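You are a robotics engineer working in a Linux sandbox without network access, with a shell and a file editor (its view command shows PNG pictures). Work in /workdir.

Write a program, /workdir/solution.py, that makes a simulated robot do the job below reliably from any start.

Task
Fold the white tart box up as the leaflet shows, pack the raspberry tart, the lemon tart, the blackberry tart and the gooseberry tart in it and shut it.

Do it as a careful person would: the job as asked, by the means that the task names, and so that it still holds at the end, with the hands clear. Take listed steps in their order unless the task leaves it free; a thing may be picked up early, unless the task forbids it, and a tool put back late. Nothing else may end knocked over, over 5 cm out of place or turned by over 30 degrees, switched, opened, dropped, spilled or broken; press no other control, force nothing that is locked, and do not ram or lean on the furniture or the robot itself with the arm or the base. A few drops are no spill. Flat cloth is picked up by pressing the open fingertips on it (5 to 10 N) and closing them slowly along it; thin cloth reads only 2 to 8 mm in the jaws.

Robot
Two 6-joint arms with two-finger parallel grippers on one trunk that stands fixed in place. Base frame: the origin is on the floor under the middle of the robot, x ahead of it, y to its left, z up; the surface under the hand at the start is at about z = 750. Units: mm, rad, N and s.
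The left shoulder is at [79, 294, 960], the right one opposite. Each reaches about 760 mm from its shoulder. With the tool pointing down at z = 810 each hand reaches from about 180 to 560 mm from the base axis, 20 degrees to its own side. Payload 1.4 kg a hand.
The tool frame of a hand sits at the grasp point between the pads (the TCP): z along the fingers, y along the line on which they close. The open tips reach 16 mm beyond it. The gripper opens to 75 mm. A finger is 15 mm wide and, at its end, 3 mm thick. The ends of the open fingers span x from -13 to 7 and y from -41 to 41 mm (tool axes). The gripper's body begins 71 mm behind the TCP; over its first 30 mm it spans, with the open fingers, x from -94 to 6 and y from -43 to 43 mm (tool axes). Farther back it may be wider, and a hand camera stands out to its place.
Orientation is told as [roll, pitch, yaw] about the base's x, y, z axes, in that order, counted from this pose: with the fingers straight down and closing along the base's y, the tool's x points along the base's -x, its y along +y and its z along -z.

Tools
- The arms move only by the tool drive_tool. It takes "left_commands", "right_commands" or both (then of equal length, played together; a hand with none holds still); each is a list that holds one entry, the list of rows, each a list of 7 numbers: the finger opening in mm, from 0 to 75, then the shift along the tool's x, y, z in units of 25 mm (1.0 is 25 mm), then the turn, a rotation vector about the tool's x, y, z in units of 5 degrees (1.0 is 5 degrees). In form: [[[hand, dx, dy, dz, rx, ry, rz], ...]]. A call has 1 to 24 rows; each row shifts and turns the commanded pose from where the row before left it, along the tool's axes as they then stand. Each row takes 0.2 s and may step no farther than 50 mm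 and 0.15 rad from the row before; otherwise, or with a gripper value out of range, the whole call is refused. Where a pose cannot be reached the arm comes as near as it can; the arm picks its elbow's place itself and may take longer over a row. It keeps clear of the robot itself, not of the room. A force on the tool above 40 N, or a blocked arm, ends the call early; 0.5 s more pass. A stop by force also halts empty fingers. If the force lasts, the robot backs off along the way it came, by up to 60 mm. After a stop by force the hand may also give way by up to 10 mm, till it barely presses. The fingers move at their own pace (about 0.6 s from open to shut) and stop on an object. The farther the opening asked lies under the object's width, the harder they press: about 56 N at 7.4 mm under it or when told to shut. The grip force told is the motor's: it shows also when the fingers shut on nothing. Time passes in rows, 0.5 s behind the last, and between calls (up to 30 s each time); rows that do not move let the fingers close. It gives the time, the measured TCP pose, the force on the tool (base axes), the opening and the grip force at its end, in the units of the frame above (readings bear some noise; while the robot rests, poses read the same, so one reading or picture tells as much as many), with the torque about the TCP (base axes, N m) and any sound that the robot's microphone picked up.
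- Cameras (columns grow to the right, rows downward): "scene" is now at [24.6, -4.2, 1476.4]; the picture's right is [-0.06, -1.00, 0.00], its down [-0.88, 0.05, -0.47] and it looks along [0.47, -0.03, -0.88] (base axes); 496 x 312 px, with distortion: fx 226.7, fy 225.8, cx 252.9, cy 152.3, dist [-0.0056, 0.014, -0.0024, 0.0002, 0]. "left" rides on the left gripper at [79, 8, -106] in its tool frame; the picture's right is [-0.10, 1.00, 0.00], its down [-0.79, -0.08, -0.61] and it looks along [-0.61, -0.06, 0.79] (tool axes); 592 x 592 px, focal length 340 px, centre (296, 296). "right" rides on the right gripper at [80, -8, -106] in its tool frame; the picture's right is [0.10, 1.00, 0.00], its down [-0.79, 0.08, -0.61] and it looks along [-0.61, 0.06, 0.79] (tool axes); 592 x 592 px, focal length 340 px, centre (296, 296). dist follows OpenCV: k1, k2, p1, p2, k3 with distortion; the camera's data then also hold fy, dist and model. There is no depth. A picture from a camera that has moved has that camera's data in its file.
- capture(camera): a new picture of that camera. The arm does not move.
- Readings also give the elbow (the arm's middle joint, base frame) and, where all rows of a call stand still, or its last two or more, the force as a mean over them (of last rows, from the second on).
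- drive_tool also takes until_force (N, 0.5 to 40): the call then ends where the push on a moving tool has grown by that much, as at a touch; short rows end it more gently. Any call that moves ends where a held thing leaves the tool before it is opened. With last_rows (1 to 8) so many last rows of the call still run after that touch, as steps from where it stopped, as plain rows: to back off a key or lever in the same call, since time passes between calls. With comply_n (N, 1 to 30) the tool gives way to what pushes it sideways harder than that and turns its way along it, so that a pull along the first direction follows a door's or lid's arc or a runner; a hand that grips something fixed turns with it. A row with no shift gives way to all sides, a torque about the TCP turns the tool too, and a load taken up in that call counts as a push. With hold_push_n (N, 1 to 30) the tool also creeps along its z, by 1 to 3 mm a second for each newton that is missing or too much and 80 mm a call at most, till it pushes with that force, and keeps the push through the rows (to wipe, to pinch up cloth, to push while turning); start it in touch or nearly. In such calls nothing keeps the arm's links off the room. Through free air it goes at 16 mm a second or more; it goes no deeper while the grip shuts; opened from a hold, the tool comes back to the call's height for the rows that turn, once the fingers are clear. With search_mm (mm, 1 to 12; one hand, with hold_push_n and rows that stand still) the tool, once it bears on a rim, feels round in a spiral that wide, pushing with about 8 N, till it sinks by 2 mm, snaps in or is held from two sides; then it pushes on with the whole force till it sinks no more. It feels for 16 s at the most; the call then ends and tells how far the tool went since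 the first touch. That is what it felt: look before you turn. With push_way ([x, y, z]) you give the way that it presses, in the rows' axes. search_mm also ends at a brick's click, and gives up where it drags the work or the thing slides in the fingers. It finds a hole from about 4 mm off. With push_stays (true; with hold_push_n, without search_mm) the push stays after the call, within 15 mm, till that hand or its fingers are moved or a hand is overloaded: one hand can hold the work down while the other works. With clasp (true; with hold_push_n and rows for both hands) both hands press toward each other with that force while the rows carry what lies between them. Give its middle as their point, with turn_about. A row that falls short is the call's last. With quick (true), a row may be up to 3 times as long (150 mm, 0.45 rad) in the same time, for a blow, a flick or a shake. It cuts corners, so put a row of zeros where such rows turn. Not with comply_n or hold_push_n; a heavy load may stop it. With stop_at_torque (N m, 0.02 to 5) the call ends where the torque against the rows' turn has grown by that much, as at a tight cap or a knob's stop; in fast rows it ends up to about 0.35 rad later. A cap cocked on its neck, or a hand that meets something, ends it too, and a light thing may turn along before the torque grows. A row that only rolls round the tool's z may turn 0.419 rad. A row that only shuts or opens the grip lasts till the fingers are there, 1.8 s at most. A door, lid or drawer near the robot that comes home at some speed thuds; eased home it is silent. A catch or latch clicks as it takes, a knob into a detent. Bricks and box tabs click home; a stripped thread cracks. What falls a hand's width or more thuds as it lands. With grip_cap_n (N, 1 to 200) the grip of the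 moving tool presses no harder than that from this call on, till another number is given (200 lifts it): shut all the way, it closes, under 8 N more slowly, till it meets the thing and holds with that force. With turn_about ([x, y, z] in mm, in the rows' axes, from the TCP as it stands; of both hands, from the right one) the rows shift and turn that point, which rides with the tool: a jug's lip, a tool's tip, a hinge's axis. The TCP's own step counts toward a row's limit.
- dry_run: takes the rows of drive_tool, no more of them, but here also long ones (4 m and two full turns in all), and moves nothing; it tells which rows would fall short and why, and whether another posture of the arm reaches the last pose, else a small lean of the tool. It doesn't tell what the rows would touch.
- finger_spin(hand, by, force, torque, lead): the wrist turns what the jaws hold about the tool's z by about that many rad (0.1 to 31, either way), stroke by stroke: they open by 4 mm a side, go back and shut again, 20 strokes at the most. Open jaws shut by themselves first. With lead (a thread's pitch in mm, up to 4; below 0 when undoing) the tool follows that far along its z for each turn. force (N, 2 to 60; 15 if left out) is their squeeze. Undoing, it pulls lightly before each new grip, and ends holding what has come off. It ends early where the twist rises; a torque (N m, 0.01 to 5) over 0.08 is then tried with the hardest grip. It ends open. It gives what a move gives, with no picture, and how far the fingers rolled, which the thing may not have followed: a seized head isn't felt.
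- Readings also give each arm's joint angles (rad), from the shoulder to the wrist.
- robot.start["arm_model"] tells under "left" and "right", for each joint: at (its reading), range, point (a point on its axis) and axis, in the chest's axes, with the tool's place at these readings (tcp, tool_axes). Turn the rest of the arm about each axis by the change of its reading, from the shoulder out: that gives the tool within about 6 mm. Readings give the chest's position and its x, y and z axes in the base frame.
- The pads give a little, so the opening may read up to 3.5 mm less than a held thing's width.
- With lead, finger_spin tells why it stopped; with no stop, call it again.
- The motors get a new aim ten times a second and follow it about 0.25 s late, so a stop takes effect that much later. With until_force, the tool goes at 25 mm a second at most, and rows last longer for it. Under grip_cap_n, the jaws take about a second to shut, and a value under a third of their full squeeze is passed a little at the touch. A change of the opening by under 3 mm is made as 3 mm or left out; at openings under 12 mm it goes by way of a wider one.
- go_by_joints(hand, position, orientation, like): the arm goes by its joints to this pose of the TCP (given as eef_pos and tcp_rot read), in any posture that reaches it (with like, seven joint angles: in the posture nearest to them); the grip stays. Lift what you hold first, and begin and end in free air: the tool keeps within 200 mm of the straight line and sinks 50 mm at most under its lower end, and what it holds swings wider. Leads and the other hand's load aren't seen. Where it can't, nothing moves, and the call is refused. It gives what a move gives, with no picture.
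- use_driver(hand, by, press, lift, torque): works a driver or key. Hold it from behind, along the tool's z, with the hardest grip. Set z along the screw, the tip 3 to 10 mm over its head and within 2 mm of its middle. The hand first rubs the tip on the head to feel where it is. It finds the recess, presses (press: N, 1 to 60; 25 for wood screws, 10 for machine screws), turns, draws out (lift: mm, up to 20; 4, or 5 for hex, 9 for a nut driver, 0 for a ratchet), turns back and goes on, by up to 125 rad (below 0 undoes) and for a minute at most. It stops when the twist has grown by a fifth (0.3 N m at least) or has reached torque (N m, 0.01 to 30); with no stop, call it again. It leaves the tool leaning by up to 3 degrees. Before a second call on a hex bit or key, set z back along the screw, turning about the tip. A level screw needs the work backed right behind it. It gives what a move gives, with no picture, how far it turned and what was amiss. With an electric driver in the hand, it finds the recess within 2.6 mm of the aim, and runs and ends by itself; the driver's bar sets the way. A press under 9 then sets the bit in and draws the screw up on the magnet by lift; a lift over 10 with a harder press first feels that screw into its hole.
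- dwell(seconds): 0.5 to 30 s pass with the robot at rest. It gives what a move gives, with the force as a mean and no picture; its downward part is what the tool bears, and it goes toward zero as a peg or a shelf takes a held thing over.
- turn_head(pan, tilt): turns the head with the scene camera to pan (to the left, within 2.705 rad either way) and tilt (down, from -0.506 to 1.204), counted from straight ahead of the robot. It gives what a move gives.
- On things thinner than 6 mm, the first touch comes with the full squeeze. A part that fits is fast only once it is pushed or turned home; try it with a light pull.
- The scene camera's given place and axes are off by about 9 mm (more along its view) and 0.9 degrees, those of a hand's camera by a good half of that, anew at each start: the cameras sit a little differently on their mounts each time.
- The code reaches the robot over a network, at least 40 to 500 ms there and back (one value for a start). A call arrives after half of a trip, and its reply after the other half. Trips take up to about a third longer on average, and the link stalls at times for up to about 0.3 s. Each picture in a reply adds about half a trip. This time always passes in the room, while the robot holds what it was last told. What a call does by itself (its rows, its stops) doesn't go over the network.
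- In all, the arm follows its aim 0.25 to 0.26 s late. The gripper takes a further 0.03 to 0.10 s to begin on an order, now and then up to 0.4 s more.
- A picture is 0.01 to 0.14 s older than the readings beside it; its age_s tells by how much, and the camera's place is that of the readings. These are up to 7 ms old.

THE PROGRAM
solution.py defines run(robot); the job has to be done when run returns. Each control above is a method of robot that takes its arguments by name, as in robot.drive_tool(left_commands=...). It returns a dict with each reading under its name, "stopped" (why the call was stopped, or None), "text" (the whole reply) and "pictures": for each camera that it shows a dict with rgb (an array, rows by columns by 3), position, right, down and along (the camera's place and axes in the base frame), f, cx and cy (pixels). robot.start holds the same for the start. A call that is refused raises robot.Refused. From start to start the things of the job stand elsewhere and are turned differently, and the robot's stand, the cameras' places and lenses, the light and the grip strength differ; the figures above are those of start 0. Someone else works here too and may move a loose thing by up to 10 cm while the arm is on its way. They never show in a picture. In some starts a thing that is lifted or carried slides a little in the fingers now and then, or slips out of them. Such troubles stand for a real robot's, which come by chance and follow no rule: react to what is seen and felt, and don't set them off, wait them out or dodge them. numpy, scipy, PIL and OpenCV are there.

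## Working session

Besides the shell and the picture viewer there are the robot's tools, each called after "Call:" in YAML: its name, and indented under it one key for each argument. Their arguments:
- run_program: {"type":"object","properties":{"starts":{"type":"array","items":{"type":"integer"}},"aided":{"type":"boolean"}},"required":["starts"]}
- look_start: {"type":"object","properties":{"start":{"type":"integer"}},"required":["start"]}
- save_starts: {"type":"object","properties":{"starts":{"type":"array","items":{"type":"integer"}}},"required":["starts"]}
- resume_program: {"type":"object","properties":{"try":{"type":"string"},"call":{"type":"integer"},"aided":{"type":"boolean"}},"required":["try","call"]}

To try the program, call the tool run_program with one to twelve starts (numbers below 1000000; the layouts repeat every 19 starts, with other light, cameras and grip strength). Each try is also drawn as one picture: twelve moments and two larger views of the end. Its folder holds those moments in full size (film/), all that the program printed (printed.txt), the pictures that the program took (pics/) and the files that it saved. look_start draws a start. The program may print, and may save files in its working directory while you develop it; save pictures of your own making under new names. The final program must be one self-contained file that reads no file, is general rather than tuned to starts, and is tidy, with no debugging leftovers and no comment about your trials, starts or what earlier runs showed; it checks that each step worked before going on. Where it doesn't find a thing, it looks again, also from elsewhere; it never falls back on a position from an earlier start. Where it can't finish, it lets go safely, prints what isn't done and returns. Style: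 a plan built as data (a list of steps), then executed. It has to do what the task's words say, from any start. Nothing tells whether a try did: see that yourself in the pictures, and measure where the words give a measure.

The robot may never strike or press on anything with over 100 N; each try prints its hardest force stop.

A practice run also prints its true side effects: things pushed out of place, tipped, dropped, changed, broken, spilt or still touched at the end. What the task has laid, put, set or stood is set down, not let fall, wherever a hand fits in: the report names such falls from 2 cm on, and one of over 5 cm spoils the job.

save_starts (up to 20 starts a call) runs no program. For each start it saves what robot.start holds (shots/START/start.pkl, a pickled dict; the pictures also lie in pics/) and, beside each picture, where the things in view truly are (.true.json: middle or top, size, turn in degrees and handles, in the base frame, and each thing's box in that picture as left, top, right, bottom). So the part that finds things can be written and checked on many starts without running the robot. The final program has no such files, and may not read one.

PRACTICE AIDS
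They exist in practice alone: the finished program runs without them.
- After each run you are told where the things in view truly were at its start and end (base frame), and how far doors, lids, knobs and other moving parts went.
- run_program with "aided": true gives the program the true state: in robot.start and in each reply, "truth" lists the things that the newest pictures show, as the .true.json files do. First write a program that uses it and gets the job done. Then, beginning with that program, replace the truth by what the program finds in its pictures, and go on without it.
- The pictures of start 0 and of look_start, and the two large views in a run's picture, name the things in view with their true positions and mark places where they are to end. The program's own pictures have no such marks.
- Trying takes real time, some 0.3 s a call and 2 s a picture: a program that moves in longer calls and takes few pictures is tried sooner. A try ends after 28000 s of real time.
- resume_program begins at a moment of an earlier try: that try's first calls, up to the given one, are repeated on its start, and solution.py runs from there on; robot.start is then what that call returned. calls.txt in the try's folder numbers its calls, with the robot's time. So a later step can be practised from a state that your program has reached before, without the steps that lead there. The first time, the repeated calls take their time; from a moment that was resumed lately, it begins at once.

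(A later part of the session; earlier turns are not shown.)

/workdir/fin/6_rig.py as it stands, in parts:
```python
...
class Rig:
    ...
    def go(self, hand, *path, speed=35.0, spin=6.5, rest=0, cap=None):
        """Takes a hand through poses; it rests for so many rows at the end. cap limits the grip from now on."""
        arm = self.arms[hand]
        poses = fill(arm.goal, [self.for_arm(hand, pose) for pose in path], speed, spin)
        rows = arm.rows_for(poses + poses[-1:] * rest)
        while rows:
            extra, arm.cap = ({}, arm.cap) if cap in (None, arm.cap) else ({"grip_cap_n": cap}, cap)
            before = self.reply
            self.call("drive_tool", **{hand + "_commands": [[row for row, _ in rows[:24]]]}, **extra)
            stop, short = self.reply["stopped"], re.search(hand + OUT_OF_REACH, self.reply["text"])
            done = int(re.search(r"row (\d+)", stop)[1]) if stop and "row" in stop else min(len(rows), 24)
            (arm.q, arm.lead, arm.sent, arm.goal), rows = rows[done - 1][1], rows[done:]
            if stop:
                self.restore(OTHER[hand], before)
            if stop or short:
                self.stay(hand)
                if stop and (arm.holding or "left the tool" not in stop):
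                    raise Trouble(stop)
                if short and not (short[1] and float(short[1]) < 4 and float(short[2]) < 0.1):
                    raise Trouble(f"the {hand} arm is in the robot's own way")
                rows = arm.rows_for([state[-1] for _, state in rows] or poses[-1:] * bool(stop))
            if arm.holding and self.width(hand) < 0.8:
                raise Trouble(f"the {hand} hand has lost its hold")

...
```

```bash
cd /workdir; ls runs/134_start2021/ ; ls runs/134_start2021/pics/*.png | tail -62 | xargs -n1 basename | tr '\n' ' '; echo; awk '$1>=440' runs/134_start2021/calls.txt | tr '\n' ';' | sed 's/drive_tool/d/g; s/capture/c/g; s/ s / /g'; echo; ls runs/134_start1019/pics/*.png | tail -66 | xargs -n1 basename | tr '\n' ' '; echo;  awk '$1>=450' runs/134_start1019/calls.txt | tr '\n' ';' | sed 's/drive_tool/d/g; s/capture/c/g; s/ s / /g'; cat pv.py; cat devf.py
```

```text
calls.txt
film
film.png
pics
printed.txt
solution.py
196_right.png 204_right.png 215_right.png 226_right.png 242_right.png 256_right.png 258_right.png 273_right.png 275_right.png 283_right.png 298_right.png 327_right.png 340_right.png 343_right.png 350_right.png 352_right.png 362_right.png 364_right.png 372_right.png 376_right.png 386_right.png 388_right.png 398_right.png 400_right.png 408_right.png 410_right.png 427_right.png 429_right.png 447_right.png 449_right.png 460_right.png 462_scene.png 463_scene.png 465_right.png 468_right.png 470_right.png 483_right.png 489_right.png 492_scene.png 494_right.png 497_left.png 499_left.png 510_left.png 516_left.png 519_scene.png 521_right.png 523_right.png 525_right.png 535_right.png 541_right.png 543_scene.png 545_right.png 548_left.png 550_left.png 563_left.png 569_left.png 571_left.png 574_right.png 605_scene.png 607_right.png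 614_scene.png 616_right.png 
440 1174.5 c;441 1180.1 d;442 1180.2 c;443 1184.6 d;444 1187.8 d;445 1187.9 c;446 1189.7 d;447 1189.7 c;448 1191.3 d;449 1192.8 d;450 1194.0 d;451 1199.0 d;452 1200.1 dwell;453 1201.2 dwell;454 1202.3 dwell;455 1203.9 d;456 1209.4 d;457 1210.2 d;458 1210.2 c;459 1212.8 d;460 1214.2 d;461 1215.8 d;462 1218.8 d;463 1221.4 d;464 1221.5 c;465 1227.0 d;466 1228.0 d;467 1228.1 c;468 1234.6 d;469 1234.7 c;470 1240.9 d;471 1241.0 c;472 1242.7 d;473 1242.8 c;474 1244.4 d;475 1246.0 d;476 1247.2 d;477 1251.8 d;478 1253.0 dwell;479 1254.0 dwell;480 1255.1 dwell;481 1256.7 d;482 1262.1 d;483 1262.2 c;484 1264.5 d;485 1265.9 d;486 1267.6 d;487 1270.2 d;488 1272.8 d;489 1272.9 c;490 1277.7 d;491 1277.8 c;492 1284.8 d;493 1284.9 c;494 1289.3 d;495 1292.9 d;496 1293.0 c;497 1294.8 d;498 1294.9 c;499 1296.4 d;500 1298.0 d;501 1299.3 d;502 1302.0 d;503 1302.8 go_by_joints;504 1305.0 d;505 1306.1 dwell;506 1307.1 dwell;507 1308.2 dwell;508 1309.8 d;509 1315.2 d;510 1316.0 d;511 1316.1 c;512 1318.3 d;513 1319.8 d;514 1321.3 d;515 1324.0 d;516 1326.8 d;517 1326.8 c;518 1331.6 d;519 1331.6 c;520 1337.5 d;521 1341.3 d;522 1341.4 c;523 1346.3 d;524 1350.3 d;525 1352.9 d;526 1358.0 d;527 1363.5 d;528 1368.2 d;529 1370.6 d;530 1372.8 d;531 1374.6 d;532 1375.6 d;533 1379.7 d;534 1382.1 d;535 1383.1 d;536 1388.5 d;537 1389.6 d;538 1391.8 d;539 1395.9 d;540 1397.3 d;541 1398.8 d;542 1403.2 d;543 1404.0 d;544 1405.2 d;545 1408.8 d;546 1411.4 d;547 1414.0 d;548 1419.5 d;549 1420.9 d;550 1425.1 d;551 1425.2 c;552 1433.0 d;553 1433.1 c;554 1438.6 d;555 1442.0 d;556 1445.2 d;557 1446.6 d;558 1447.6 d;559 1452.5 d;560 1452.6 c;561 1460.3 d;562 1460.4 c;563 1465.2 d;
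299_right.png 312_right.png 315_right.png 322_right.png 324_right.png 334_right.png 336_right.png 345_right.png 348_right.png 358_right.png 361_right.png 370_right.png 372_right.png 380_right.png 382_right.png 400_right.png 402_right.png 419_right.png 421_right.png 431_right.png 433_scene.png 434_scene.png 436_right.png 439_left.png 441_left.png 452_left.png 454_left.png 456_left.png 463_left.png 466_scene.png 468_right.png 471_left.png 473_left.png 486_left.png 492_left.png 494_scene.png 496_right.png 498_right.png 500_scene.png 503_right.png 505_right.png 530_scene.png 532_right.png 534_scene.png 536_right.png 539_right.png 541_right.png 554_right.png 560_right.png 562_scene.png 564_right.png 567_left.png 569_left.png 582_left.png 588_left.png 590_left.png 593_right.png 595_scene.png 597_right.png 599_right.png 601_right.png 608_right.png 638_scene.png 640_right.png 647_scene.png 649_right.png 
450 1230.5 c;451 1232.2 d;452 1233.8 d;453 1235.3 d;454 1240.0 d;455 1241.2 dwell;456 1242.3 dwell;457 1243.5 dwell;458 1245.1 d;459 1250.3 d;460 1251.1 go_by_joints;461 1252.3 dwell;462 1253.5 dwell;463 1254.6 dwell;464 1259.1 d;465 1260.3 d;466 1261.8 d;467 1263.5 d;468 1266.5 d;469 1269.2 d;470 1270.9 d;471 1273.1 d;472 1279.0 d;473 1283.1 d;474 1283.2 c;475 1289.1 d;476 1289.2 c;477 1292.8 d;478 1293.0 c;479 1299.2 d;480 1299.4 c;481 1305.6 d;482 1307.0 d;483 1307.2 c;484 1309.0 d;485 1309.1 c;486 1310.8 d;487 1312.5 d;488 1313.7 d;489 1316.2 d;490 1317.1 go_by_joints;491 1319.8 d;492 1320.9 dwell;493 1322.1 dwell;494 1323.2 dwell;495 1324.9 d;496 1330.4 d;497 1331.2 d;498 1331.4 c;499 1333.7 d;500 1335.2 d;501 1336.9 d;502 1339.6 d;503 1342.2 d;504 1342.4 c;505 1346.5 d;506 1346.6 c;507 1353.2 d;508 1353.4 c;509 1357.3 d;510 1360.2 d;511 1360.4 c;512 1362.2 d;513 1362.4 c;514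 1364.0 d;515 1365.7 d;516 1366.9 d;517 1369.8 d;518 1370.7 go_by_joints;519 1372.8 d;520 1374.1 dwell;521 1375.2 dwell;522 1376.4 dwell;523 1378.0 d;524 1383.5 d;525 1386.5 d;526 1386.7 c;527 1389.5 d;528 1391.1 d;529 1392.7 d;530 1395.4 d;531 1398.1 d;532 1398.2 c;533 1402.9 d;534 1403.0 c;535 1409.1 d;536 1412.6 d;537 1412.8 c;538 1416.4 d;539 1416.6 c;540 1423.1 d;541 1423.2 c;542 1429.4 d;543 1429.5 c;544 1432.9 d;545 1433.1 c;546 1435.5 d;547 1438.8 d;548 1440.7 d;549 1441.8 d;550 1444.6 d;551 1448.4 d;552 1448.6 c;553 1452.8 d;554 1456.9 d;555 1459.5 d;556 1464.8 d;557 1470.4 d;558 1475.0 d;559 1477.5 d;560 1479.8 d;561 1481.6 d;562 1482.7 d;563 1487.2 d;564 1489.7 d;565 1490.9 d;566 1495.0 d;567 1497.2 d;568 1501.3 d;569 1502.6 d;570 1504.3 d;571 1508.8 d;572 1509.6 d;573 1510.5 d;574 1511.9 d;575 1515.5 d;576 1518.0 d;577 1520.5 d;578 1526.0 d;579 1527.0 d;580 1530.7 d;581 1530.8 c;582 1537.6 d;583 1537.8 c;584 1542.8 d;585 1546.3 d;586 1549.6 d;587 1551.0 d;588 1552.1 d;589 1556.0 d;590 1556.1 c;591 1563.2 d;592 1563.4 c;593 1567.4 d;"""pv.py size cols RUN/START:n,n ...: recorded pictures"""
import sys,pickle,glob,cv2,numpy as np
t=[]; S=int(sys.argv[1])
for a in sys.argv[3:]:
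    r,ns=a.split(':'); ns=list(map(int,ns.split(','))); f=open(sorted(glob.glob('/workdir/runs/'+r.replace('/','_start')+('' if '/' in r else '*')+'/rec.pkl'))[-1],'rb')
    while True:
        try: o=pickle.load(f)
        except EOFError: break
        if o['control']=='view' and o['n'] in ns:
            im=cv2.imdecode(o['png'],1)[...,::-1]; im=cv2.resize(im,(S,S*im.shape[0]//im.shape[1]),interpolation=cv2.INTER_AREA); c=np.zeros((S,S,3),np.uint8); c[:len(im)]=im
            cv2.putText(c,f"{r}#{o['n']}",(4,16),0,.5,(0,0,255),1); t.append(c)
n=int(sys.argv[2]); t+=[t[0]*0]*(-len(t)%n); cv2.imwrite('/workdir/v/a.png',np.vstack([np.hstack(t[i:i+n]) for i in range(0,len(t),n)]))
# ===== DEV HOOKS (not part of the final program)
import pickle, io, base64, builtins, time, traceback
builtins.DEVG = globals(); RESUME = FIRST = None; SPLIT = 0; TRIES = 9; UPTO = 99; DEV = {'n': 0, 'A': {}, 'B': None, 'T': {}, 'step': 0}
np.set_printoptions(linewidth=200, suppress=True, precision=1)
SHORT = {'right side': 'NS', 'left side': 'FS', 'right front ear': 'NFe', 'left front ear': 'FFe', 'right back ear': 'NBe', 'left back ear': 'FBe',
         'front wall': 'FW', 'wall top': 'WT', 'inner wall': 'IW', 'back wall': 'BW', 'lid': 'LID', 'right lid wing': 'NW', 'left lid wing': 'FWg', 'lid flap': 'FL'}
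MINE = {'NS': 'near side', 'FS': 'far side', 'NFe': 'near front ear', 'FFe': 'far front ear', 'NBe': 'near back ear', 'FBe': 'far back ear', 'FW': 'front wall', 'WT': 'wall top', 'IW': 'inner wall', 'BW': 'back wall', 'LID': 'lid', 'NW': 'near wing', 'FWg': 'far wing', 'FL': 'flap'}
INV = {v: k for k, v in MINE.items()}
def say(*a):
    with open('log.txt', 'a') as f: print(*a, file=f)
def I(v): return str(np.round(v).astype(int).tolist()).replace(' ', '')
def learn(r):
    for t in r.get('truth', []):
        n = t['name']
        if n == 'white tart box': DEV['B'] = t
        elif 'now' in t and n[15:] in SHORT: DEV['A'][SHORT[n[15:]]] = t['now']
        elif n.endswith(' tart') or 'sheet' in n: DEV['T'][n.split()[0]] = t
def tframe():
    b = DEV['B']; return b and Frame(b['centre'][0], b['centre'][1], b['yaw'] % 360 - 180)
def tstate():
    b = DEV['B']
    return (f"B{I(tframe().values)}" + (f"z{b['centre'][2]:.0f}" if b['centre'][2] > 753 else '') + ' ' + ' '.join(f"{k}{v:.0f}" for k, v in sorted(DEV['A'].items()) if abs(v) >= 1.5)) if b else ''
def dump(o):
    with open('rec.pkl', 'ab') as f: pickle.dump(o, f)
_call = Rig.call
def call(self, control, **kw):
    _call(self, control, **kw); DEV['n'] += 1; r = self.reply; learn(r)
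    dump(dict(n=DEV['n'], control=control, r={k: v for k, v in r.items() if k != 'pictures'}))
    extra = [l for l in r['text'].split('\n') if 'heard' in l or 'out of reach' in l]
    if r['stopped'] or extra: say(f"!#{DEV['n']}", (r['stopped'] or '')[:110], *extra)
    if control == 'dwell': say(f" #{DEV['n']} dwell", tstate())
Rig.call = call
_go = Rig.go
def go(self, hand, *a, **kw):
    if SPLIT and len(a) > 1 and kw.get('speed', 99) <= SPLIT:
        for p in a[:-1]: go(self, hand, p, **{**kw, 'rest': 0})
        a = a[-1:]
    try: _go(self, hand, *a, **kw)
    finally:
        r = self.reply; g, w = self.goal(hand), self.where(hand)
        say(f" #{DEV['n']} {hand[0]} g{I(g.tip)} e{I(w.tip - g.tip)} w{w.width:.1f} G{r[hand + '_gripper_force']:.0f} F{I(np.array(r[hand + '_contact_force']) @ self.box.rotation)}", tstate())
Rig.go = go
_view = Rig.view
def view(self, camera):
    v = _view(self, camera); DEV['view'] = v
    dump(dict(n=DEV['n'], control='view', camera=camera, png=cv2.imencode('.png', v.rgb)[1], focal=v.focal, centre=v.centre, pose=v.pose, hidden=np.packbits(v.hidden), backed=np.packbits(v.backed),
              usual=self.tints.get(camera), box=self.box.values, angles=self.shape.angles, B=DEV['B'], A=dict(DEV['A']), T=dict(DEV['T']), step=DEV['step']))
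    return v
Rig.view = view
_locate = locate
def locate(view, box, shape, reach, swing, unsure):
    dump(dict(n=DEV['n'], control='locate', args=(reach, swing, unsure)))
    try: f = _locate(view, box, shape, reach, swing, unsure)
    except Trouble: say(f"? #{DEV['n']} locate failed r{reach}", tstate()); raise
    t = tframe()
    say(f"= #{DEV['n']} {'scene' if view.size[0] < 500 else 'hand'} r{reach} share{f.share:.2f} len{f.length:.0f} moved{I(f.box.values - box.values)}", f"err{I(f.box.values - t.values)} cam{I(f.pose[0] - view.pose[0])}" if t else I(f.box.values),
        *[f"{INV[k]}={f.shape[k]:.0f}/{DEV['A'].get(INV[k], -99):.0f}" for k in INV if k in unsure or (t and abs(f.shape[k] - DEV['A'].get(INV[k], f.shape[k])) > 6)])
    return f
locate.__globals__['locate'] = locate
def traced(name, text):
    f = globals()[name]
    def g(*a, **k):
        t = time.process_time(); o = f(*a, **k); t = time.process_time() - t
        say(f"* {name}", text(o, *a, **k), f"{t:.0f}s" if t > 3 else ''); return o
    globals()[name] = g
def otext(rig, o):
    d = o.detail; d = d[0] if isinstance(d, tuple) else d; d = getattr(d, 'grip', d)
    return f"{o.hand} comfort{rig.comfort([rig.box], [o])[0, 0]:.0f} cost{o.cost:.0f} " + (f"{d.name} al{d.along:.0f} lean{d.lean:.0f} f{d.flip}" if isinstance(d, Grip) else f"z{I(o.poses[-1].rotation[:, 2] * 100)} x{I(o.poses[-1].rotation[:, 0] * 100)} at{I(o.poses[-1].tip)}")
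traced('choose', lambda o, rig, *a: otext(rig, o))
traced('take_side_to', lambda o, rig, *a: otext(rig, o))
traced('best_route', lambda o, rig, *a: otext(rig, o))
traced('best_place', lambda o, rig, demands, hint, *a: f"{I(rig.box.values)}->{I(o.values)} hint{hint} worth{I([rig.worth([o], d).max() for d in demands])} space{free_space(rig, [o], ON_TABLE)[0]:.0f}")
traced('fit_errors', lambda o, arms, guess: f"moved{I(o.values - guess.values)} " + (f"err{(o.values - tframe().values).round(1)} " if DEV['B'] else '') + ' '.join(f"{a.hand} n{len(a.sightings)} rms{np.sqrt(np.mean(a.misfits(a.errors, o)[15:] ** 2)):.1f} tips{a.tips is not None}" for a in arms))
traced('find_tarts', lambda o, rig, v: ' '.join(f"{k[0]}{I(p[:2] - DEV['T'][k]['centre'][:2]) if k in DEV['T'] else I(p[:2])}" for k, p in rig.tarts.items()) + f" sheet{rig.sheet is not None and I(rig.sheet.values)}")
traced('spot_tarts', lambda o, rig, hand, near: ' '.join(f"{k[0]}{I(p[:2])}" + (f"/{I(tframe().local(DEV['T'][k]['centre']))}" if k in DEV['T'] else '') for k, p in o.items()))
_CLS = {k: v for k, v in globals().items() if isinstance(v, type) and v.__module__ == Rig.__module__}
class _P(pickle.Pickler):
    def persistent_id(s, o): return 'robot' if o is DEV.get('robot') else None
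    def reducer_override(s, o):
        if isinstance(o, type) and _CLS.get(o.__name__) is o: return eval, (f"__import__('builtins').DEVG['_CLS']['{o.__name__}']",)
        return NotImplemented
def checkpoint(rig, i):
    import zlib
    r = copy(rig); r.reply = {k: v for k, v in rig.reply.items() if k != 'pictures'}; r.last_views = {}
    for h, v in rig.last_views.items():
        v = copy(v); v.rgb = v.tint = v.tone = None; v.dark = v.backed = v.hidden; r.last_views[h] = v
    f = io.BytesIO(); _P(f).dump((r, {k: v for k, v in DEV.items() if k not in ('robot', 'view')}))
    open(f"ck_{i:02d}_{DEV['n']}.pkl", 'wb').write(zlib.compress(f.getvalue()))
_carry_out = carry_out
def carry_out(rig, step):
    i = DEV['step'] = PLAN0.index(step); checkpoint(rig, i); say(f"== {i} {step.name} #{DEV['n']} t{rig.reply['t']:.0f}", tstate())
    return _carry_out(rig, step)
_recover = recover
def recover(rig, step):
    DEV['f'] = DEV.get('f', 0) + 1
    if DEV['f'] >= TRIES: raise KeyError('enough')
    return _recover(rig, step)
_print = print
def print(*a, **k):
    if 'file' not in k: say('!!', *a)
    _print(*a, **k)
_run, _Rig, PLAN0 = run, Rig, list(PLAN)
def run(robot):
    import zlib
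    DEV['robot'] = robot; learn(robot.start); g = globals(); first = 0
    if RESUME:
        class U(pickle.Unpickler):
            def persistent_load(s, pid): return robot
        rig, d = U(io.BytesIO(zlib.decompress(base64.b64decode(RESUME)))).load(); DEV.update(d); rig.sheet = Frame(*rig.sheet[:2], 0) if isinstance(rig.sheet, np.ndarray) else rig.sheet; rig.__dict__.setdefault('other_shapes', []); rig.__dict__.setdefault('locked', HEMMED if rig.clicks >= 2 else {}); first = d['step'] if FIRST is None else FIRST; rig.sheet is None or rig.sort_things()
    else: rig = Rig(robot)
    PLAN[:] = PLAN0[first:UPTO]; g['Rig'] = lambda r: rig
    try: _run(robot)
    except KeyError as e: say('!! CRASH', '' if 'enough' in str(e) else traceback.format_exc()[-900:])
    except Exception: say('!! CRASH', traceback.format_exc()[-900:])
    finally: g['Rig'] = _Rig
    if UPTO < len(PLAN0): DEV['step'] = UPTO; checkpoint(rig, UPTO)
    say(f"== end #{DEV['n']} t{rig.reply['t']:.0f}", tstate())
_see_lid = see_lid
def see_lid(rig):
    _see_lid(rig); say('* see_lid', I([rig.shape[k] for k in (*HINGES, 'flap')]), tstate())
PRE = 0; DZ = 0; DY = 0
_lower_lid, _tuck_options = lower_lid, tuck_options
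def lower_lid(rig):
    if PRE and not rig.attempt: fold_flap(rig, "flap", FLAP_FOLD, SHUTTING_PLACE)
    _lower_lid(rig)
def tuck_options(rig):
    return [o._replace(poses=[p.but(shift=(0, DY, DZ)) for p in o.poses]) if not rig.attempt else o for o in _tuck_options(rig)]
```

```bash
cd /workdir && cat fin/5_arm.py | sed -n 1,140p; sed -n 1,345p fin/6_rig.py
```

```text
# ---------------------------------------------------------------- the arms


class Arm:
    """One arm: its command, and the errors between what its motors read and where it truly is."""

    # Joint offsets, sag of three joints per N m, turn and shift of the camera on its mount.
    PRIOR = np.r_[np.zeros(6), 0.0012, 0.0016, 0.0065, np.zeros(6)]
    SPREAD = np.r_[np.full(6, 0.035), 0.0007, 0.0007, 0.002, np.full(3, 0.007), np.full(3, 4.0)]
    TIP_CORNER = np.array([5.9, 1.7, 15.7])

    def __init__(self, start, hand):
        self.hand, self.chain, self.errors = hand, Chain(start, hand), self.PRIOR.copy()
        (position, rotation), (eye, axes) = read_pose(start, hand), View(start["pictures"][hand]).pose
        self.mount = rotation.T @ (eye - position), rotation.T @ axes
        self.sightings, self.tips = [], None
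        self.offset, self.cap, self.holding = np.zeros(3), 200, False
        self.take_over(start, start[hand + "_width"])

    def take_over(self, reply, width):
        """Goes on from where the hand is."""
        self.q = self.sent = self.joints(reply)
        self.lead, self.trim, self.goal = np.zeros(6), np.zeros(3), self.pose_at(self.q, width)

    def joints(self, reply):
        q = np.array(reply[self.hand + "_joint angles"])[Chain.JOINTS]
        exact = self.chain.inverse(*read_pose(reply, self.hand), q)
        return q if exact is None else exact

    def bend(self, weight, errors):
        return errors[:6] + np.r_[0, errors[6:9], 0, 0] * weight

    def true_pose(self, q):
        return self.chain.forward(q + self.bend(self.chain.weight(q), self.errors))[:2]

    def pose_at(self, q, width):
        position, rotation = self.true_pose(q)
        return Pose(WORLD.local(position + rotation @ TIP), rotation, width)

    def camera_on(self, position, rotation, errors):
        return position + rotation @ (self.mount[0] + errors[12:]), rotation @ self.mount[1] @ turn(errors[9:12])

    def solve(self, pose, q=None):
        """The motor angles (near q) that truly put the finger tips at this pose, or None."""
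        position = WORLD.world(pose.tip) - pose.rotation @ TIP
        first = self.chain.postures(position, pose.rotation) if q is None else q + self.errors[:6]
        true = self.chain.inverse(position, pose.rotation, first)
        return None if true is None else true - self.bend(self.chain.weight(true - self.errors[:6]), self.errors)

    def reach(self, pose, q):
        """The motor angles for a pose; rather than stretch the elbow, the hand leans outward a little."""
        axis, found = np.cross(WORLD.world(pose.tip) - self.chain.points[0], EZ), []
        for lean in range(9):
            posture = self.solve(Pose(pose.tip, about(axis / np.linalg.norm(axis), lean) @ pose.rotation), q)
            if posture is not None and posture[2] > self.chain.limits[2, 0] + Chain.SPARE:
                return posture
            found += [] if posture is None else [posture]
        if not found:
            raise Trouble(f"the {self.hand} hand cannot reach far enough")
        return found[0]

    def balls(self, q, width):
        """The hand, wrist and forearm (the last seven) as balls in the base frame, for one posture or many."""
        position, rotation, points, _ = self.chain.forward(q + self.errors[:6])
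        hand = hand_balls(width)
        shares = np.linspace(0, 1, 7)[:, None]
        centres = np.concatenate([hand[:, :3] @ np.swapaxes(rotation, -1, -2) + position[..., None, :],
                                  points[..., 4:5, :], points[..., 3:5, :].mean(-2, keepdims=True),
                                  points[..., 2:3, :] * shares + points[..., 3:4, :] * (1 - shares)], -2)
        radii = np.broadcast_to(np.r_[hand[:, 3], np.full(9, 42.0)][:, None], centres.shape[:-1] + (1,))
        return np.concatenate([centres, radii], -1)

    def cover(self, q, width):
        """Balls that cover all of the arm in a picture."""
        points = self.chain.forward(q + self.errors[:6])[2]
        links = np.r_[np.linspace(points[1], points[2], 8), np.linspace(points[2], points[3], 10)]
        return np.r_[self.balls(q, width) + [0, 0, 0, 9], np.c_[links, np.r_[np.full(8, 70), np.linspace(75, 52, 10)]]]

    def rows_for(self, poses):
        """For each pose of the base frame the row of drive_tool and the arm's state after it."""
        q, lead, sent, rows = self.q, self.lead, self.sent, []
        for pose in poses:
            before, q = q, self.reach(pose.but(shift=self.trim), q)
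            lead = np.clip(lead + 2 * (q - before), -Chain.FRICTION, Chain.FRICTION)
            command = q + lead + self.chain.effort(q, pose.push) * (Chain.GIVE + Chain.HIDDEN_GIVE)
            command = np.clip(command, self.chain.limits[:, 0] + Chain.SPARE, self.chain.limits[:, 1] - Chain.SPARE)
            step = self.chain.step(sent, command)
            count = int(max(np.linalg.norm(step[:3]) / 46, np.linalg.norm(step[3:]) / 0.143)) + 1
            for part in np.linspace(sent, command, count + 1)[1:]:
                row = np.r_[np.clip(pose.width, 0, 75), self.chain.step(sent, part) / np.repeat([25, np.radians(5)], 3)]
                rows.append((row.tolist(), (q, lead, part, pose)))
                sent = part
        return rows

    def add_sighting(self, q, fit):
        covariance = fit.covariance[3:, 3:] + np.diag(np.repeat([0.003, 0.8], 3) ** 2)
        whiten = np.linalg.inv(np.linalg.cholesky(covariance))
        self.sightings.append((q, self.chain.weight(q), fit.box, *fit.pose, whiten))

    def misfits(self, errors, box):
        """All sightings of the flat blank and of the finger tips against the model, in standard deviations."""
        parts = [(errors - self.PRIOR) / self.SPREAD]
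        for q, weight, seen, eye, axes, whiten in self.sightings:
            position, rotation = self.camera_on(*self.chain.forward(q + self.bend(weight, errors))[:2], errors)
            rotation = seen.rotation @ box.rotation.T @ rotation
            parts.append(whiten @ np.r_[rotvec(rotation @ axes.T), seen.world(box.local(position)) - eye])
        if self.tips:
            lens, pixels, width = self.tips
            corners = np.array([(self.TIP_CORNER + EY * width / 2) * [1, side, 1] for side in (-1, 1)])
            parts.append((project(corners, self.camera_on(np.zeros(3), np.eye(3), errors), *lens) - pixels).ravel())
        return np.concatenate(parts)


def fit_errors(arms, guess):
    """Fits both arms' errors and the blank's place to all sightings; gives that place."""
    spread = np.array([10.0, 10.0, 1.7])

    def misfits(x):
        parts = [arm.misfits(errors, Frame(*x[30:])) for arm, errors in zip(arms, x[:30].reshape(2, -1))]
        return np.concatenate(parts + [(x[30:] - guess.values) / spread])

    first = np.concatenate([arm.errors for arm in arms] + [guess.values])
    scale = np.r_[Arm.SPREAD, Arm.SPREAD, spread]
    x = least_squares(misfits, first, x_scale=scale, loss="soft_l1", f_scale=2.0, max_nfev=20).x
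    for arm, errors in zip(arms, x[:30].reshape(2, -1)):
        arm.errors = errors
        arm.goal = arm.pose_at(arm.q, arm.goal.width)
    return Frame(*x[30:])


def body_gap(balls):
    """How far balls are from the robot's platform and from the arms' feet."""
    x, y, z, radius = np.moveaxis(balls, -1, 0)
    platform = np.hypot(np.maximum(x - 146, 0), np.maximum(z - 835, 0))
    foot = np.hypot(np.maximum(np.hypot(x - 60, np.abs(y) - 300) - 40, 0), np.maximum(z - 990, 0))
    return (np.minimum(platform, foot) - radius).min(-1)
# ---------------------------------------------------------------- moving and looking

# One way to do something: the hand, what speaks against it, its poses in the box frame, and the details.
Option = namedtuple("Option", "hand cost poses detail", defaults=[None])
BULK = np.array([(79, 0, -112, 21), (-78, -28, -80, 17), (-78, 28, -80, 17), (-10, -28, -80, 17), (-10, 28, -80, 17),
                 (-44, 0, -112, 31), (-44, 0, -166, 42), (-3, -10, -54, 10), (-3, 10, -54, 10), (-84, -10, -60, 11),
                 (-84, 10, -60, 11), (1, -3, 12, 5), (1, 3, 12, 5)], float)
PARKED = {hand: Pose((230, y, 180), attitude(0), 75) for hand, y in zip(HANDS, (400, -400))}
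WAYS_OUT = (0, 40), (40, 0), (0, 90), (50, 50), (90, 0), (90, 60), (140, 0), (140, 80)
AT_EASE, SAFE_GAP, BODY_MARGIN = 20.0, 35.0, 34.0
OUT_OF_REACH = r" hand out of reach(?:.*short by ([\d.]+) mm and ([\d.]+) rad)?"


def fill(start, path, speed, spin):
    """The path with so many more poses that no row is longer than speed (mm) or spin (degrees)."""
    poses = []
    for pose in path:
        push = np.linalg.norm(pose.push - start.push)
        length = max((np.linalg.norm(pose.tip - start.tip) + push) / speed, push / 4,
                     np.degrees(np.linalg.norm(rotvec(start.rotation.T @ pose.rotation))) / spin)
        count = max(1, int(np.ceil(length - 1e-3)))
        poses += [start.toward(pose, (i + 1) / count) for i in range(count)]
        start = pose
    return poses


def joint_path(postures):
    def count(a, b):
        return int(np.abs((b - a) * [1, 1, 1, 0.55, 0.55, 0.5]).max() / 0.06) + 2

    return np.concatenate([np.linspace(a, b, count(a, b))[1:] for a, b in zip(postures, postures[1:])])


class Rig:
    """Moves the hands in the box frame, and keeps track of the box."""

    def __init__(self, robot):
        self.robot, self.reply = robot, robot.start
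        self.arms = {hand: Arm(robot.start, hand) for hand in HANDS}
        self.box, self.shape, self.other_shapes, self.room = Frame(400, -100, 0), Shape({}), [], None
        self.eye, self.last_views, self.tints, self.clicks = None, {}, {}, 0
        self.sheet, self.tarts, self.packed, self.locked, self.attempt = None, {}, {}, {}, 0

    def all_tarts(self):
        """Where the tarts were last seen, in the base frame; the packed ones go with the box."""
        return self.tarts | {name: self.box.world(middle) for name, middle in self.packed.items()}

    def haunts(self):
        """Where each tart may be: where it was last seen and, unless it is packed, on the baking sheet."""
        last = dict.fromkeys(FILLINGS, self.sheet.origin) | self.all_tarts()
        return {name: [place] + [self.sheet.origin] * (name not in self.packed) for name, place in last.items()}

    def for_arm(self, hand, pose):
        """A pose of the box frame as the arm's model has to take it."""
        return pose.seen_from(WORLD, self.box).but(shift=-self.arms[hand].offset)

    def in_box(self, hand, pose):
        return pose.but(shift=self.arms[hand].offset).seen_from(self.box, WORLD)

    def goal(self, hand):
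        return self.in_box(hand, self.arms[hand].goal)

    def width(self, hand):
        return self.reply[hand + "_width"]

    def joints(self, hand):
        """The joints' angles, less what the hand's push has bent them by."""
        arm = self.arms[hand]
        q = arm.joints(self.reply)
        return q - arm.chain.effort(q, arm.goal.push) * Chain.HIDDEN_GIVE

    def where(self, hand):
        """The pose that the hand has got to."""
        return self.in_box(hand, self.arms[hand].pose_at(self.joints(hand), self.width(hand)))

    def miss(self, hand):
        """From the finger tips' goal to where they are."""
        return self.where(hand).tip - self.goal(hand).tip

    def lag(self, hand):
        return np.linalg.norm(self.miss(hand))

    def call(self, control, **arguments):
        try:
            self.reply = {**self.reply, **getattr(self.robot, control)(**arguments)}
        except self.robot.Refused as refusal:
            raise Trouble(f"{control} was refused: {refusal}") from refusal
        self.clicks += sum(line.count("click") for line in self.reply["text"].split("\n") if line.startswith("heard"))

    def pause(self, seconds):
        self.call("dwell", seconds=seconds)

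    def go(self, hand, *path, speed=35.0, spin=6.5, rest=0, cap=None):
        """Takes a hand through poses; it rests for so many rows at the end. cap limits the grip from now on."""
        arm = self.arms[hand]
        poses = fill(arm.goal, [self.for_arm(hand, pose) for pose in path], speed, spin)
        rows = arm.rows_for(poses + poses[-1:] * rest)
        while rows:
            extra, arm.cap = ({}, arm.cap) if cap in (None, arm.cap) else ({"grip_cap_n": cap}, cap)
            before = self.reply
            self.call("drive_tool", **{hand + "_commands": [[row for row, _ in rows[:24]]]}, **extra)
            stop, short = self.reply["stopped"], re.search(hand + OUT_OF_REACH, self.reply["text"])
            done = int(re.search(r"row (\d+)", stop)[1]) if stop and "row" in stop else min(len(rows), 24)
            (arm.q, arm.lead, arm.sent, arm.goal), rows = rows[done - 1][1], rows[done:]
            if stop:
                self.restore(OTHER[hand], before)
            if stop or short:
                self.stay(hand)
                if stop and (arm.holding or "left the tool" not in stop):
                    raise Trouble(stop)
                if short and not (short[1] and float(short[1]) < 4 and float(short[2]) < 0.1):
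                    raise Trouble(f"the {hand} arm is in the robot's own way")
                rows = arm.rows_for([state[-1] for _, state in rows] or poses[-1:] * bool(stop))
            if arm.holding and self.width(hand) < 0.8:
                raise Trouble(f"the {hand} hand has lost its hold")

    def stay(self, hand):
        """Makes the place that a hand has got to its command."""
        position, turns, joints = (list(self.reply[hand + key]) for key in ("_eef_pos", "_tcp_rot", "_joint angles"))
        with suppress(Trouble):
            self.call("go_by_joints", hand=hand, position=position, orientation=turns, like=joints)
        self.arms[hand].take_over(self.reply, self.arms[hand].goal.width)

    def restore(self, hand, before):
        """A stop leaves the resting hand slack as well; if it was pressing, it presses again."""
        arm, goal = self.arms[hand], self.goal(hand)
        arm.take_over(before, goal.width)
        if goal.push.any():
            self.go(hand, goal)

    def settle(self, hand, axes=(1, 1, 0), within=1.5):
        """Shifts the command until the tips rest at their goal despite the joints' friction."""
        arm = self.arms[hand]
        for _ in range(2):
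            miss = self.miss(hand) * axes
            if np.linalg.norm(miss) > within:
                arm.trim = np.clip(arm.trim - 0.7 * self.box.rotation @ miss, -12, 12)
                self.go(hand, self.goal(hand))

    def gap(self, balls):
        """How far balls of the base frame are from the things and from the card, in any shape that it may have."""
        local = np.concatenate([self.box.local(balls[..., :3]), balls[..., 3:]], -1)
        gaps = np.min([shape.gap(local) for shape in (self.shape, *self.other_shapes)], 0)
        return np.minimum(gaps, self.room.gap(balls)) if self.room else gaps

    def clearance(self, hand, postures, width):
        """The share of a safe distance that the arm keeps on a way; that distance grows from what its ends have."""
        postures = np.r_[[self.arms[hand].q], postures]
        other, balls = self.arms[OTHER[hand]], self.arms[hand].balls(postures, width)
        own = np.minimum(gap_between(balls, other.balls(other.q, other.goal.width)), body_gap(balls[:, :-7]))
        gaps, growth = np.minimum(self.gap(balls), 3.2 * (own - 21)), 6 * np.arange(len(postures))
        safe = np.minimum(np.minimum(gaps[0] + growth, gaps[-1] + growth[::-1]), SAFE_GAP)
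        return 1 - ((safe - gaps) / (np.maximum(safe, 0) + 10)).max()

    def detour(self, hand, way, width):
        """Bends a way that passes close to something at random till it keeps clearer; gives it and its clearance."""
        arm, chance, widest = self.arms[hand], np.random.default_rng(0), self.clearance(hand, way, width)
        knots = np.r_[[arm.q], way][np.linspace(0, len(way), 5).round().astype(int)]
        for _ in range(250):
            tried = knots + np.outer((0, *chance.random(3), 0), chance.normal(0, 0.15, 6))
            if widest < 0.7 and (arm.chain.room(tried) >= np.minimum(arm.chain.room(knots), 0.15)).all():
                if (share := self.clearance(hand, joint_path(tried), width)) > widest + 0.01:
                    knots, way, widest = tried, joint_path(tried), share
        return way, widest

    def travel(self, hand, pose, least=0.15):
        """Takes a hand through free air, by the shortest of several ways that keeps clear of everything."""
        arm = self.arms[hand]
        last = arm.solve(self.for_arm(hand, pose))
        if last is None:
            raise Trouble(f"the {hand} hand cannot reach far enough")
        if np.abs(last - arm.q).max() > 0.5:
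            arm.offset, arm.trim = np.zeros(3), np.zeros(3)

        def exits(end, q):
            raised = [arm.solve(end.back(back).but(shift=EZ * up), q) for back, up in WAYS_OUT]
            return [[q]] + [[q, high] for high in raised if high is not None and arm.chain.room(high) > 0.03]

        ways = []
        for out, home in product(exits(arm.goal, arm.q), exits(self.for_arm(hand, pose), last)):
            middles = (out[-1] + home[-1]) / 2 - np.outer((0.2, 0.45, 0.7), (0, 0.8, 0.3, -1.1, 0, 0))
            ways += [joint_path(out + middle + home[::-1])
                     for middle in [[]] + [[q] for q in middles if arm.chain.room(q) > 0.04]]
        best, widest, width = None, -np.inf, max(arm.goal.width, pose.width)
        for way in sorted(ways, key=len):
            share = self.clearance(hand, way, width)
            best, widest = (way, share) if share > widest + 0.02 else (best, widest)
            if widest > 0.85:
                break
        if widest < 0.6:
            best, widest = self.detour(hand, best, width)
        if widest < least:
            raise Trouble(f"there is no clear way for the {hand} hand")
        path = [self.in_box(hand, arm.pose_at(q, arm.goal.width if i < 2 else pose.width)) for i, q in enumerate(best)]
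        self.go(hand, *path[:-1], pose, speed=42, spin=8)

    def is_parked(self, hand):
        return np.linalg.norm(self.arms[hand].goal.tip - PARKED[hand].tip) < 15

    def park(self, *hands):
        for hand in hands:
            if not self.is_parked(hand):
                self.travel(hand, PARKED[hand].seen_from(self.box, WORLD), -np.inf)

    def comfort(self, places, options, margin=15):
        """For each place of the box and each option, the least room (mm, or half degrees) left to the arm."""
        count = max(len(option.poses) for option in options)
        paths = [(option.poses + option.poses[-1:] * count)[:count] for option in options]
        tips = np.array([[pose.tip for pose in path] for path in paths])
        rotations = np.array([[pose.rotation for pose in path] for path in paths])
        bulk = np.tile(BULK, tips.shape[:2] + (1, 1))
        bulk[..., -6:, 1] += np.multiply.outer([[pose.width for pose in path] for path in paths], [-0.5, 0.5] * 3)
        result = np.empty((len(places), len(options)))
        for hand, arm in self.arms.items():
            own = np.array([option.hand == hand for option in options])
            for i, place in enumerate(places if own.any() else []):
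                rotation = place.rotation @ rotations[own]
                position = place.world(tips[own]) - rotation @ TIP
                q = arm.chain.postures(position, rotation) - arm.errors[:6]
                true, read = placed(bulk[own], position, rotation), placed(bulk[own], *arm.chain.forward(q)[:2])
                result[i, own] = np.min([2 * np.degrees(arm.chain.room(q)), self.room.gap(true) - margin,
                                         body_gap(read) - BODY_MARGIN - 3 * self.attempt], (0, 2))
        return result

    def arm_balls(self, option, place=None):
        """The balls of an arm at each pose of an option."""
        arm, poses = self.arms[option.hand], [pose.seen_from(WORLD, place or self.box) for pose in option.poses]
        rotations = np.array([pose.rotation for pose in poses])
        q = arm.chain.postures(WORLD.world([pose.tip for pose in poses]) - rotations @ TIP, rotations)
        return arm.balls(q - arm.errors[:6], max(pose.width for pose in poses))

    def worth(self, places, options, margin=15):
        """How good the options are at each place. A new attempt weighs them a little differently."""
        whims = [min(self.attempt, 2) * np.sin(99 * self.attempt * (option.poses[0].rotation @ [1, 2, 3]).sum()) ** 2
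                 for option in options]
        costs = np.array([option.cost for option in options]) + 2 * np.array(whims)
        return np.minimum(self.comfort(places, options, margin), AT_EASE) - costs

    def view(self, camera):
        """A new picture, with its camera where the calibration has it and the arms masked."""
        self.call("capture", camera=camera)
        view = View(self.reply["pictures"][camera])
        if camera in HANDS:
            arm, q, width = self.arms[camera], self.joints(camera), self.width(camera)
            position, rotation = arm.true_pose(q)
            view.pose = arm.camera_on(position, rotation, arm.errors)
            view.hide(np.r_[arm.balls(q, width)[:22] + [0, 0, 0, 1.5], [np.r_[position, 0.8 * width * arm.holding]]])
            view.hidden[450:] = True
            self.last_views[camera] = copy(view)
        elif self.eye:
            view.pose, view.spread = self.eye, np.repeat([0.004, 1.5], 3)
        for hand in set(HANDS) - {camera}:
            view.hide(self.arms[hand].cover(self.joints(hand), self.width(hand)))
        view.grade(self.room.is_wood if self.room else before_robot, self.tints.get(camera))
        return view

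    def sight(self, hand, reach=25, swing=6, unsure=None):
        """Finds the box, and the unsure creases' angles, in a hand's picture; corrects the hand by it."""
        view, arm = self.view(hand), self.arms[hand]
        fit = locate(view, self.box, self.shape, reach, swing, unsure or {})
        tip = WORLD.world(arm.pose_at(self.joints(hand), 0).tip)
        arm.offset = fit.pose[0] + fit.pose[1] @ view.pose[1].T @ (tip - view.pose[0]) - tip
        self.box, self.shape = fit.box, fit.shape.but(self.locked)

    def glance(self, hand, reach=15, swing=4):
        """A sighting from nearby, where too little may show to trust its angles; gives the shape seen, if any."""
        known = self.shape
        with suppress(Trouble):
            self.sight(hand, reach, swing)
            seen, self.shape = self.shape, known
            return seen
        return None

    def expect_box(self, hand):
        """The glance before a hand goes in. Only after two failed attempts does it go in without seeing the box."""
        box, seen = self.box, self.glance(hand, 25, 6)
        if self.attempt < 2 and (not seen or self.box.distance(box) > 24):
            self.box = box
            raise Trouble("the box is not where it should be")
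        return self.shape.but({hinge: seen[hinge] for hinge in HINGES if seen})

    def prospect(self, hand, pose, unsure=()):
        """The doubt about the box that a picture from this pose would leave, and a likeness of that picture."""
        view, arm, pose = copy(self.last_views[hand]), self.arms[hand], pose.seen_from(WORLD, self.box)
        view.pose = arm.camera_on(WORLD.world(pose.tip) - pose.rotation @ TIP, pose.rotation, arm.errors)
        view.back(self.room.is_wood)
        view.dark = view.hidden
        doubts, length = Fit(view, self.box, self.shape, [30, 30, 8], dict.fromkeys(unsure, 10.0)).foresee()
        return doubts[2:].sum() + doubts[:2].sum() / 4 + 1500 / (length + 1), view

    def vantages(self, hand, unsure):
        """Poses from which this hand's camera can measure the unsure creases, each with the doubt that it leaves."""
        target = np.mean([self.shape.point(name, PANELS[name].hinge) for name in unsure] + [np.zeros(3)], 0)
        options, rated = [], []
        distances = (310, 400, 470) if self.other_shapes else (310, 400)
        for yaw, (lean, slant), far in product(range(0, 360, 30), ((-10, 40), (5, 22), (10, 35), (30, 20)), distances):
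            rotation = attitude(yaw, lean)
            tip = target - rotation @ (far * np.array([-sin(slant), 0, cos(slant)]) + CAMERA)
            options.append(Option(hand, 0, [Pose(tip, rotation, 75)]))
        for option, comfort in zip(options, self.comfort([self.box], options)[0]):
            if comfort > 8 and self.gap(self.arm_balls(option))[0] > SAFE_GAP + 8:
                doubt, view = self.prospect(hand, option.poses[0], unsure)
                way = np.linalg.norm(option.poses[0].tip - self.goal(hand).tip)
                rated.append(Option(hand, doubt + way / 400, option.poses, view))
        return [option._replace(cost=option.cost + ambiguity(option.detail, self.box, self.shape, unsure))
                for option in sorted(rated, key=lambda option: option.cost)[:12]]

    def inspect(self, unsure, reach=45, swing=12):
        """Measures the box's place and creases from a good viewpoint; tries another if that shows too little."""
        options = sorted((option for hand in HANDS for option in self.vantages(hand, unsure)),
                         key=lambda option: option.cost)
        for hand, _, (pose,), _ in options[:1] + options[3:4]:
            self.park(OTHER[hand])
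            with suppress(Trouble):
                self.travel(hand, pose)
                return self.sight(hand, reach, swing, unsure)
        self.survey(unsure)

    def survey(self, unsure=None, reach=140, swing=35):
        """Finds the box and maps the table with the head's camera, with both hands out of the way."""
        self.park(*HANDS)
        view = self.view("scene")
        fit = locate(view, self.box, self.shape, reach, swing, unsure or {})
        self.box, self.room = fit.box, Room(view, fit.box, fit.shape)
        self.shape = self.shape.but({name: fit.shape[name] for name in unsure or ()})
        if self.sheet is not None:
            self.sheet = self.room.find_sheet(view, self.sheet)
            self.sort_things()
        return view

    def sort_things(self):
        self.room.sort_things(self.sheet, [middle for name, middle in self.tarts.items() if name not in self.packed])


def before_robot(points):
    """A part of the room that is likely to be table."""
    return (np.abs(points[..., 0] - 440) < 120) & (np.abs(points[..., 1] + 180) < 280)
```

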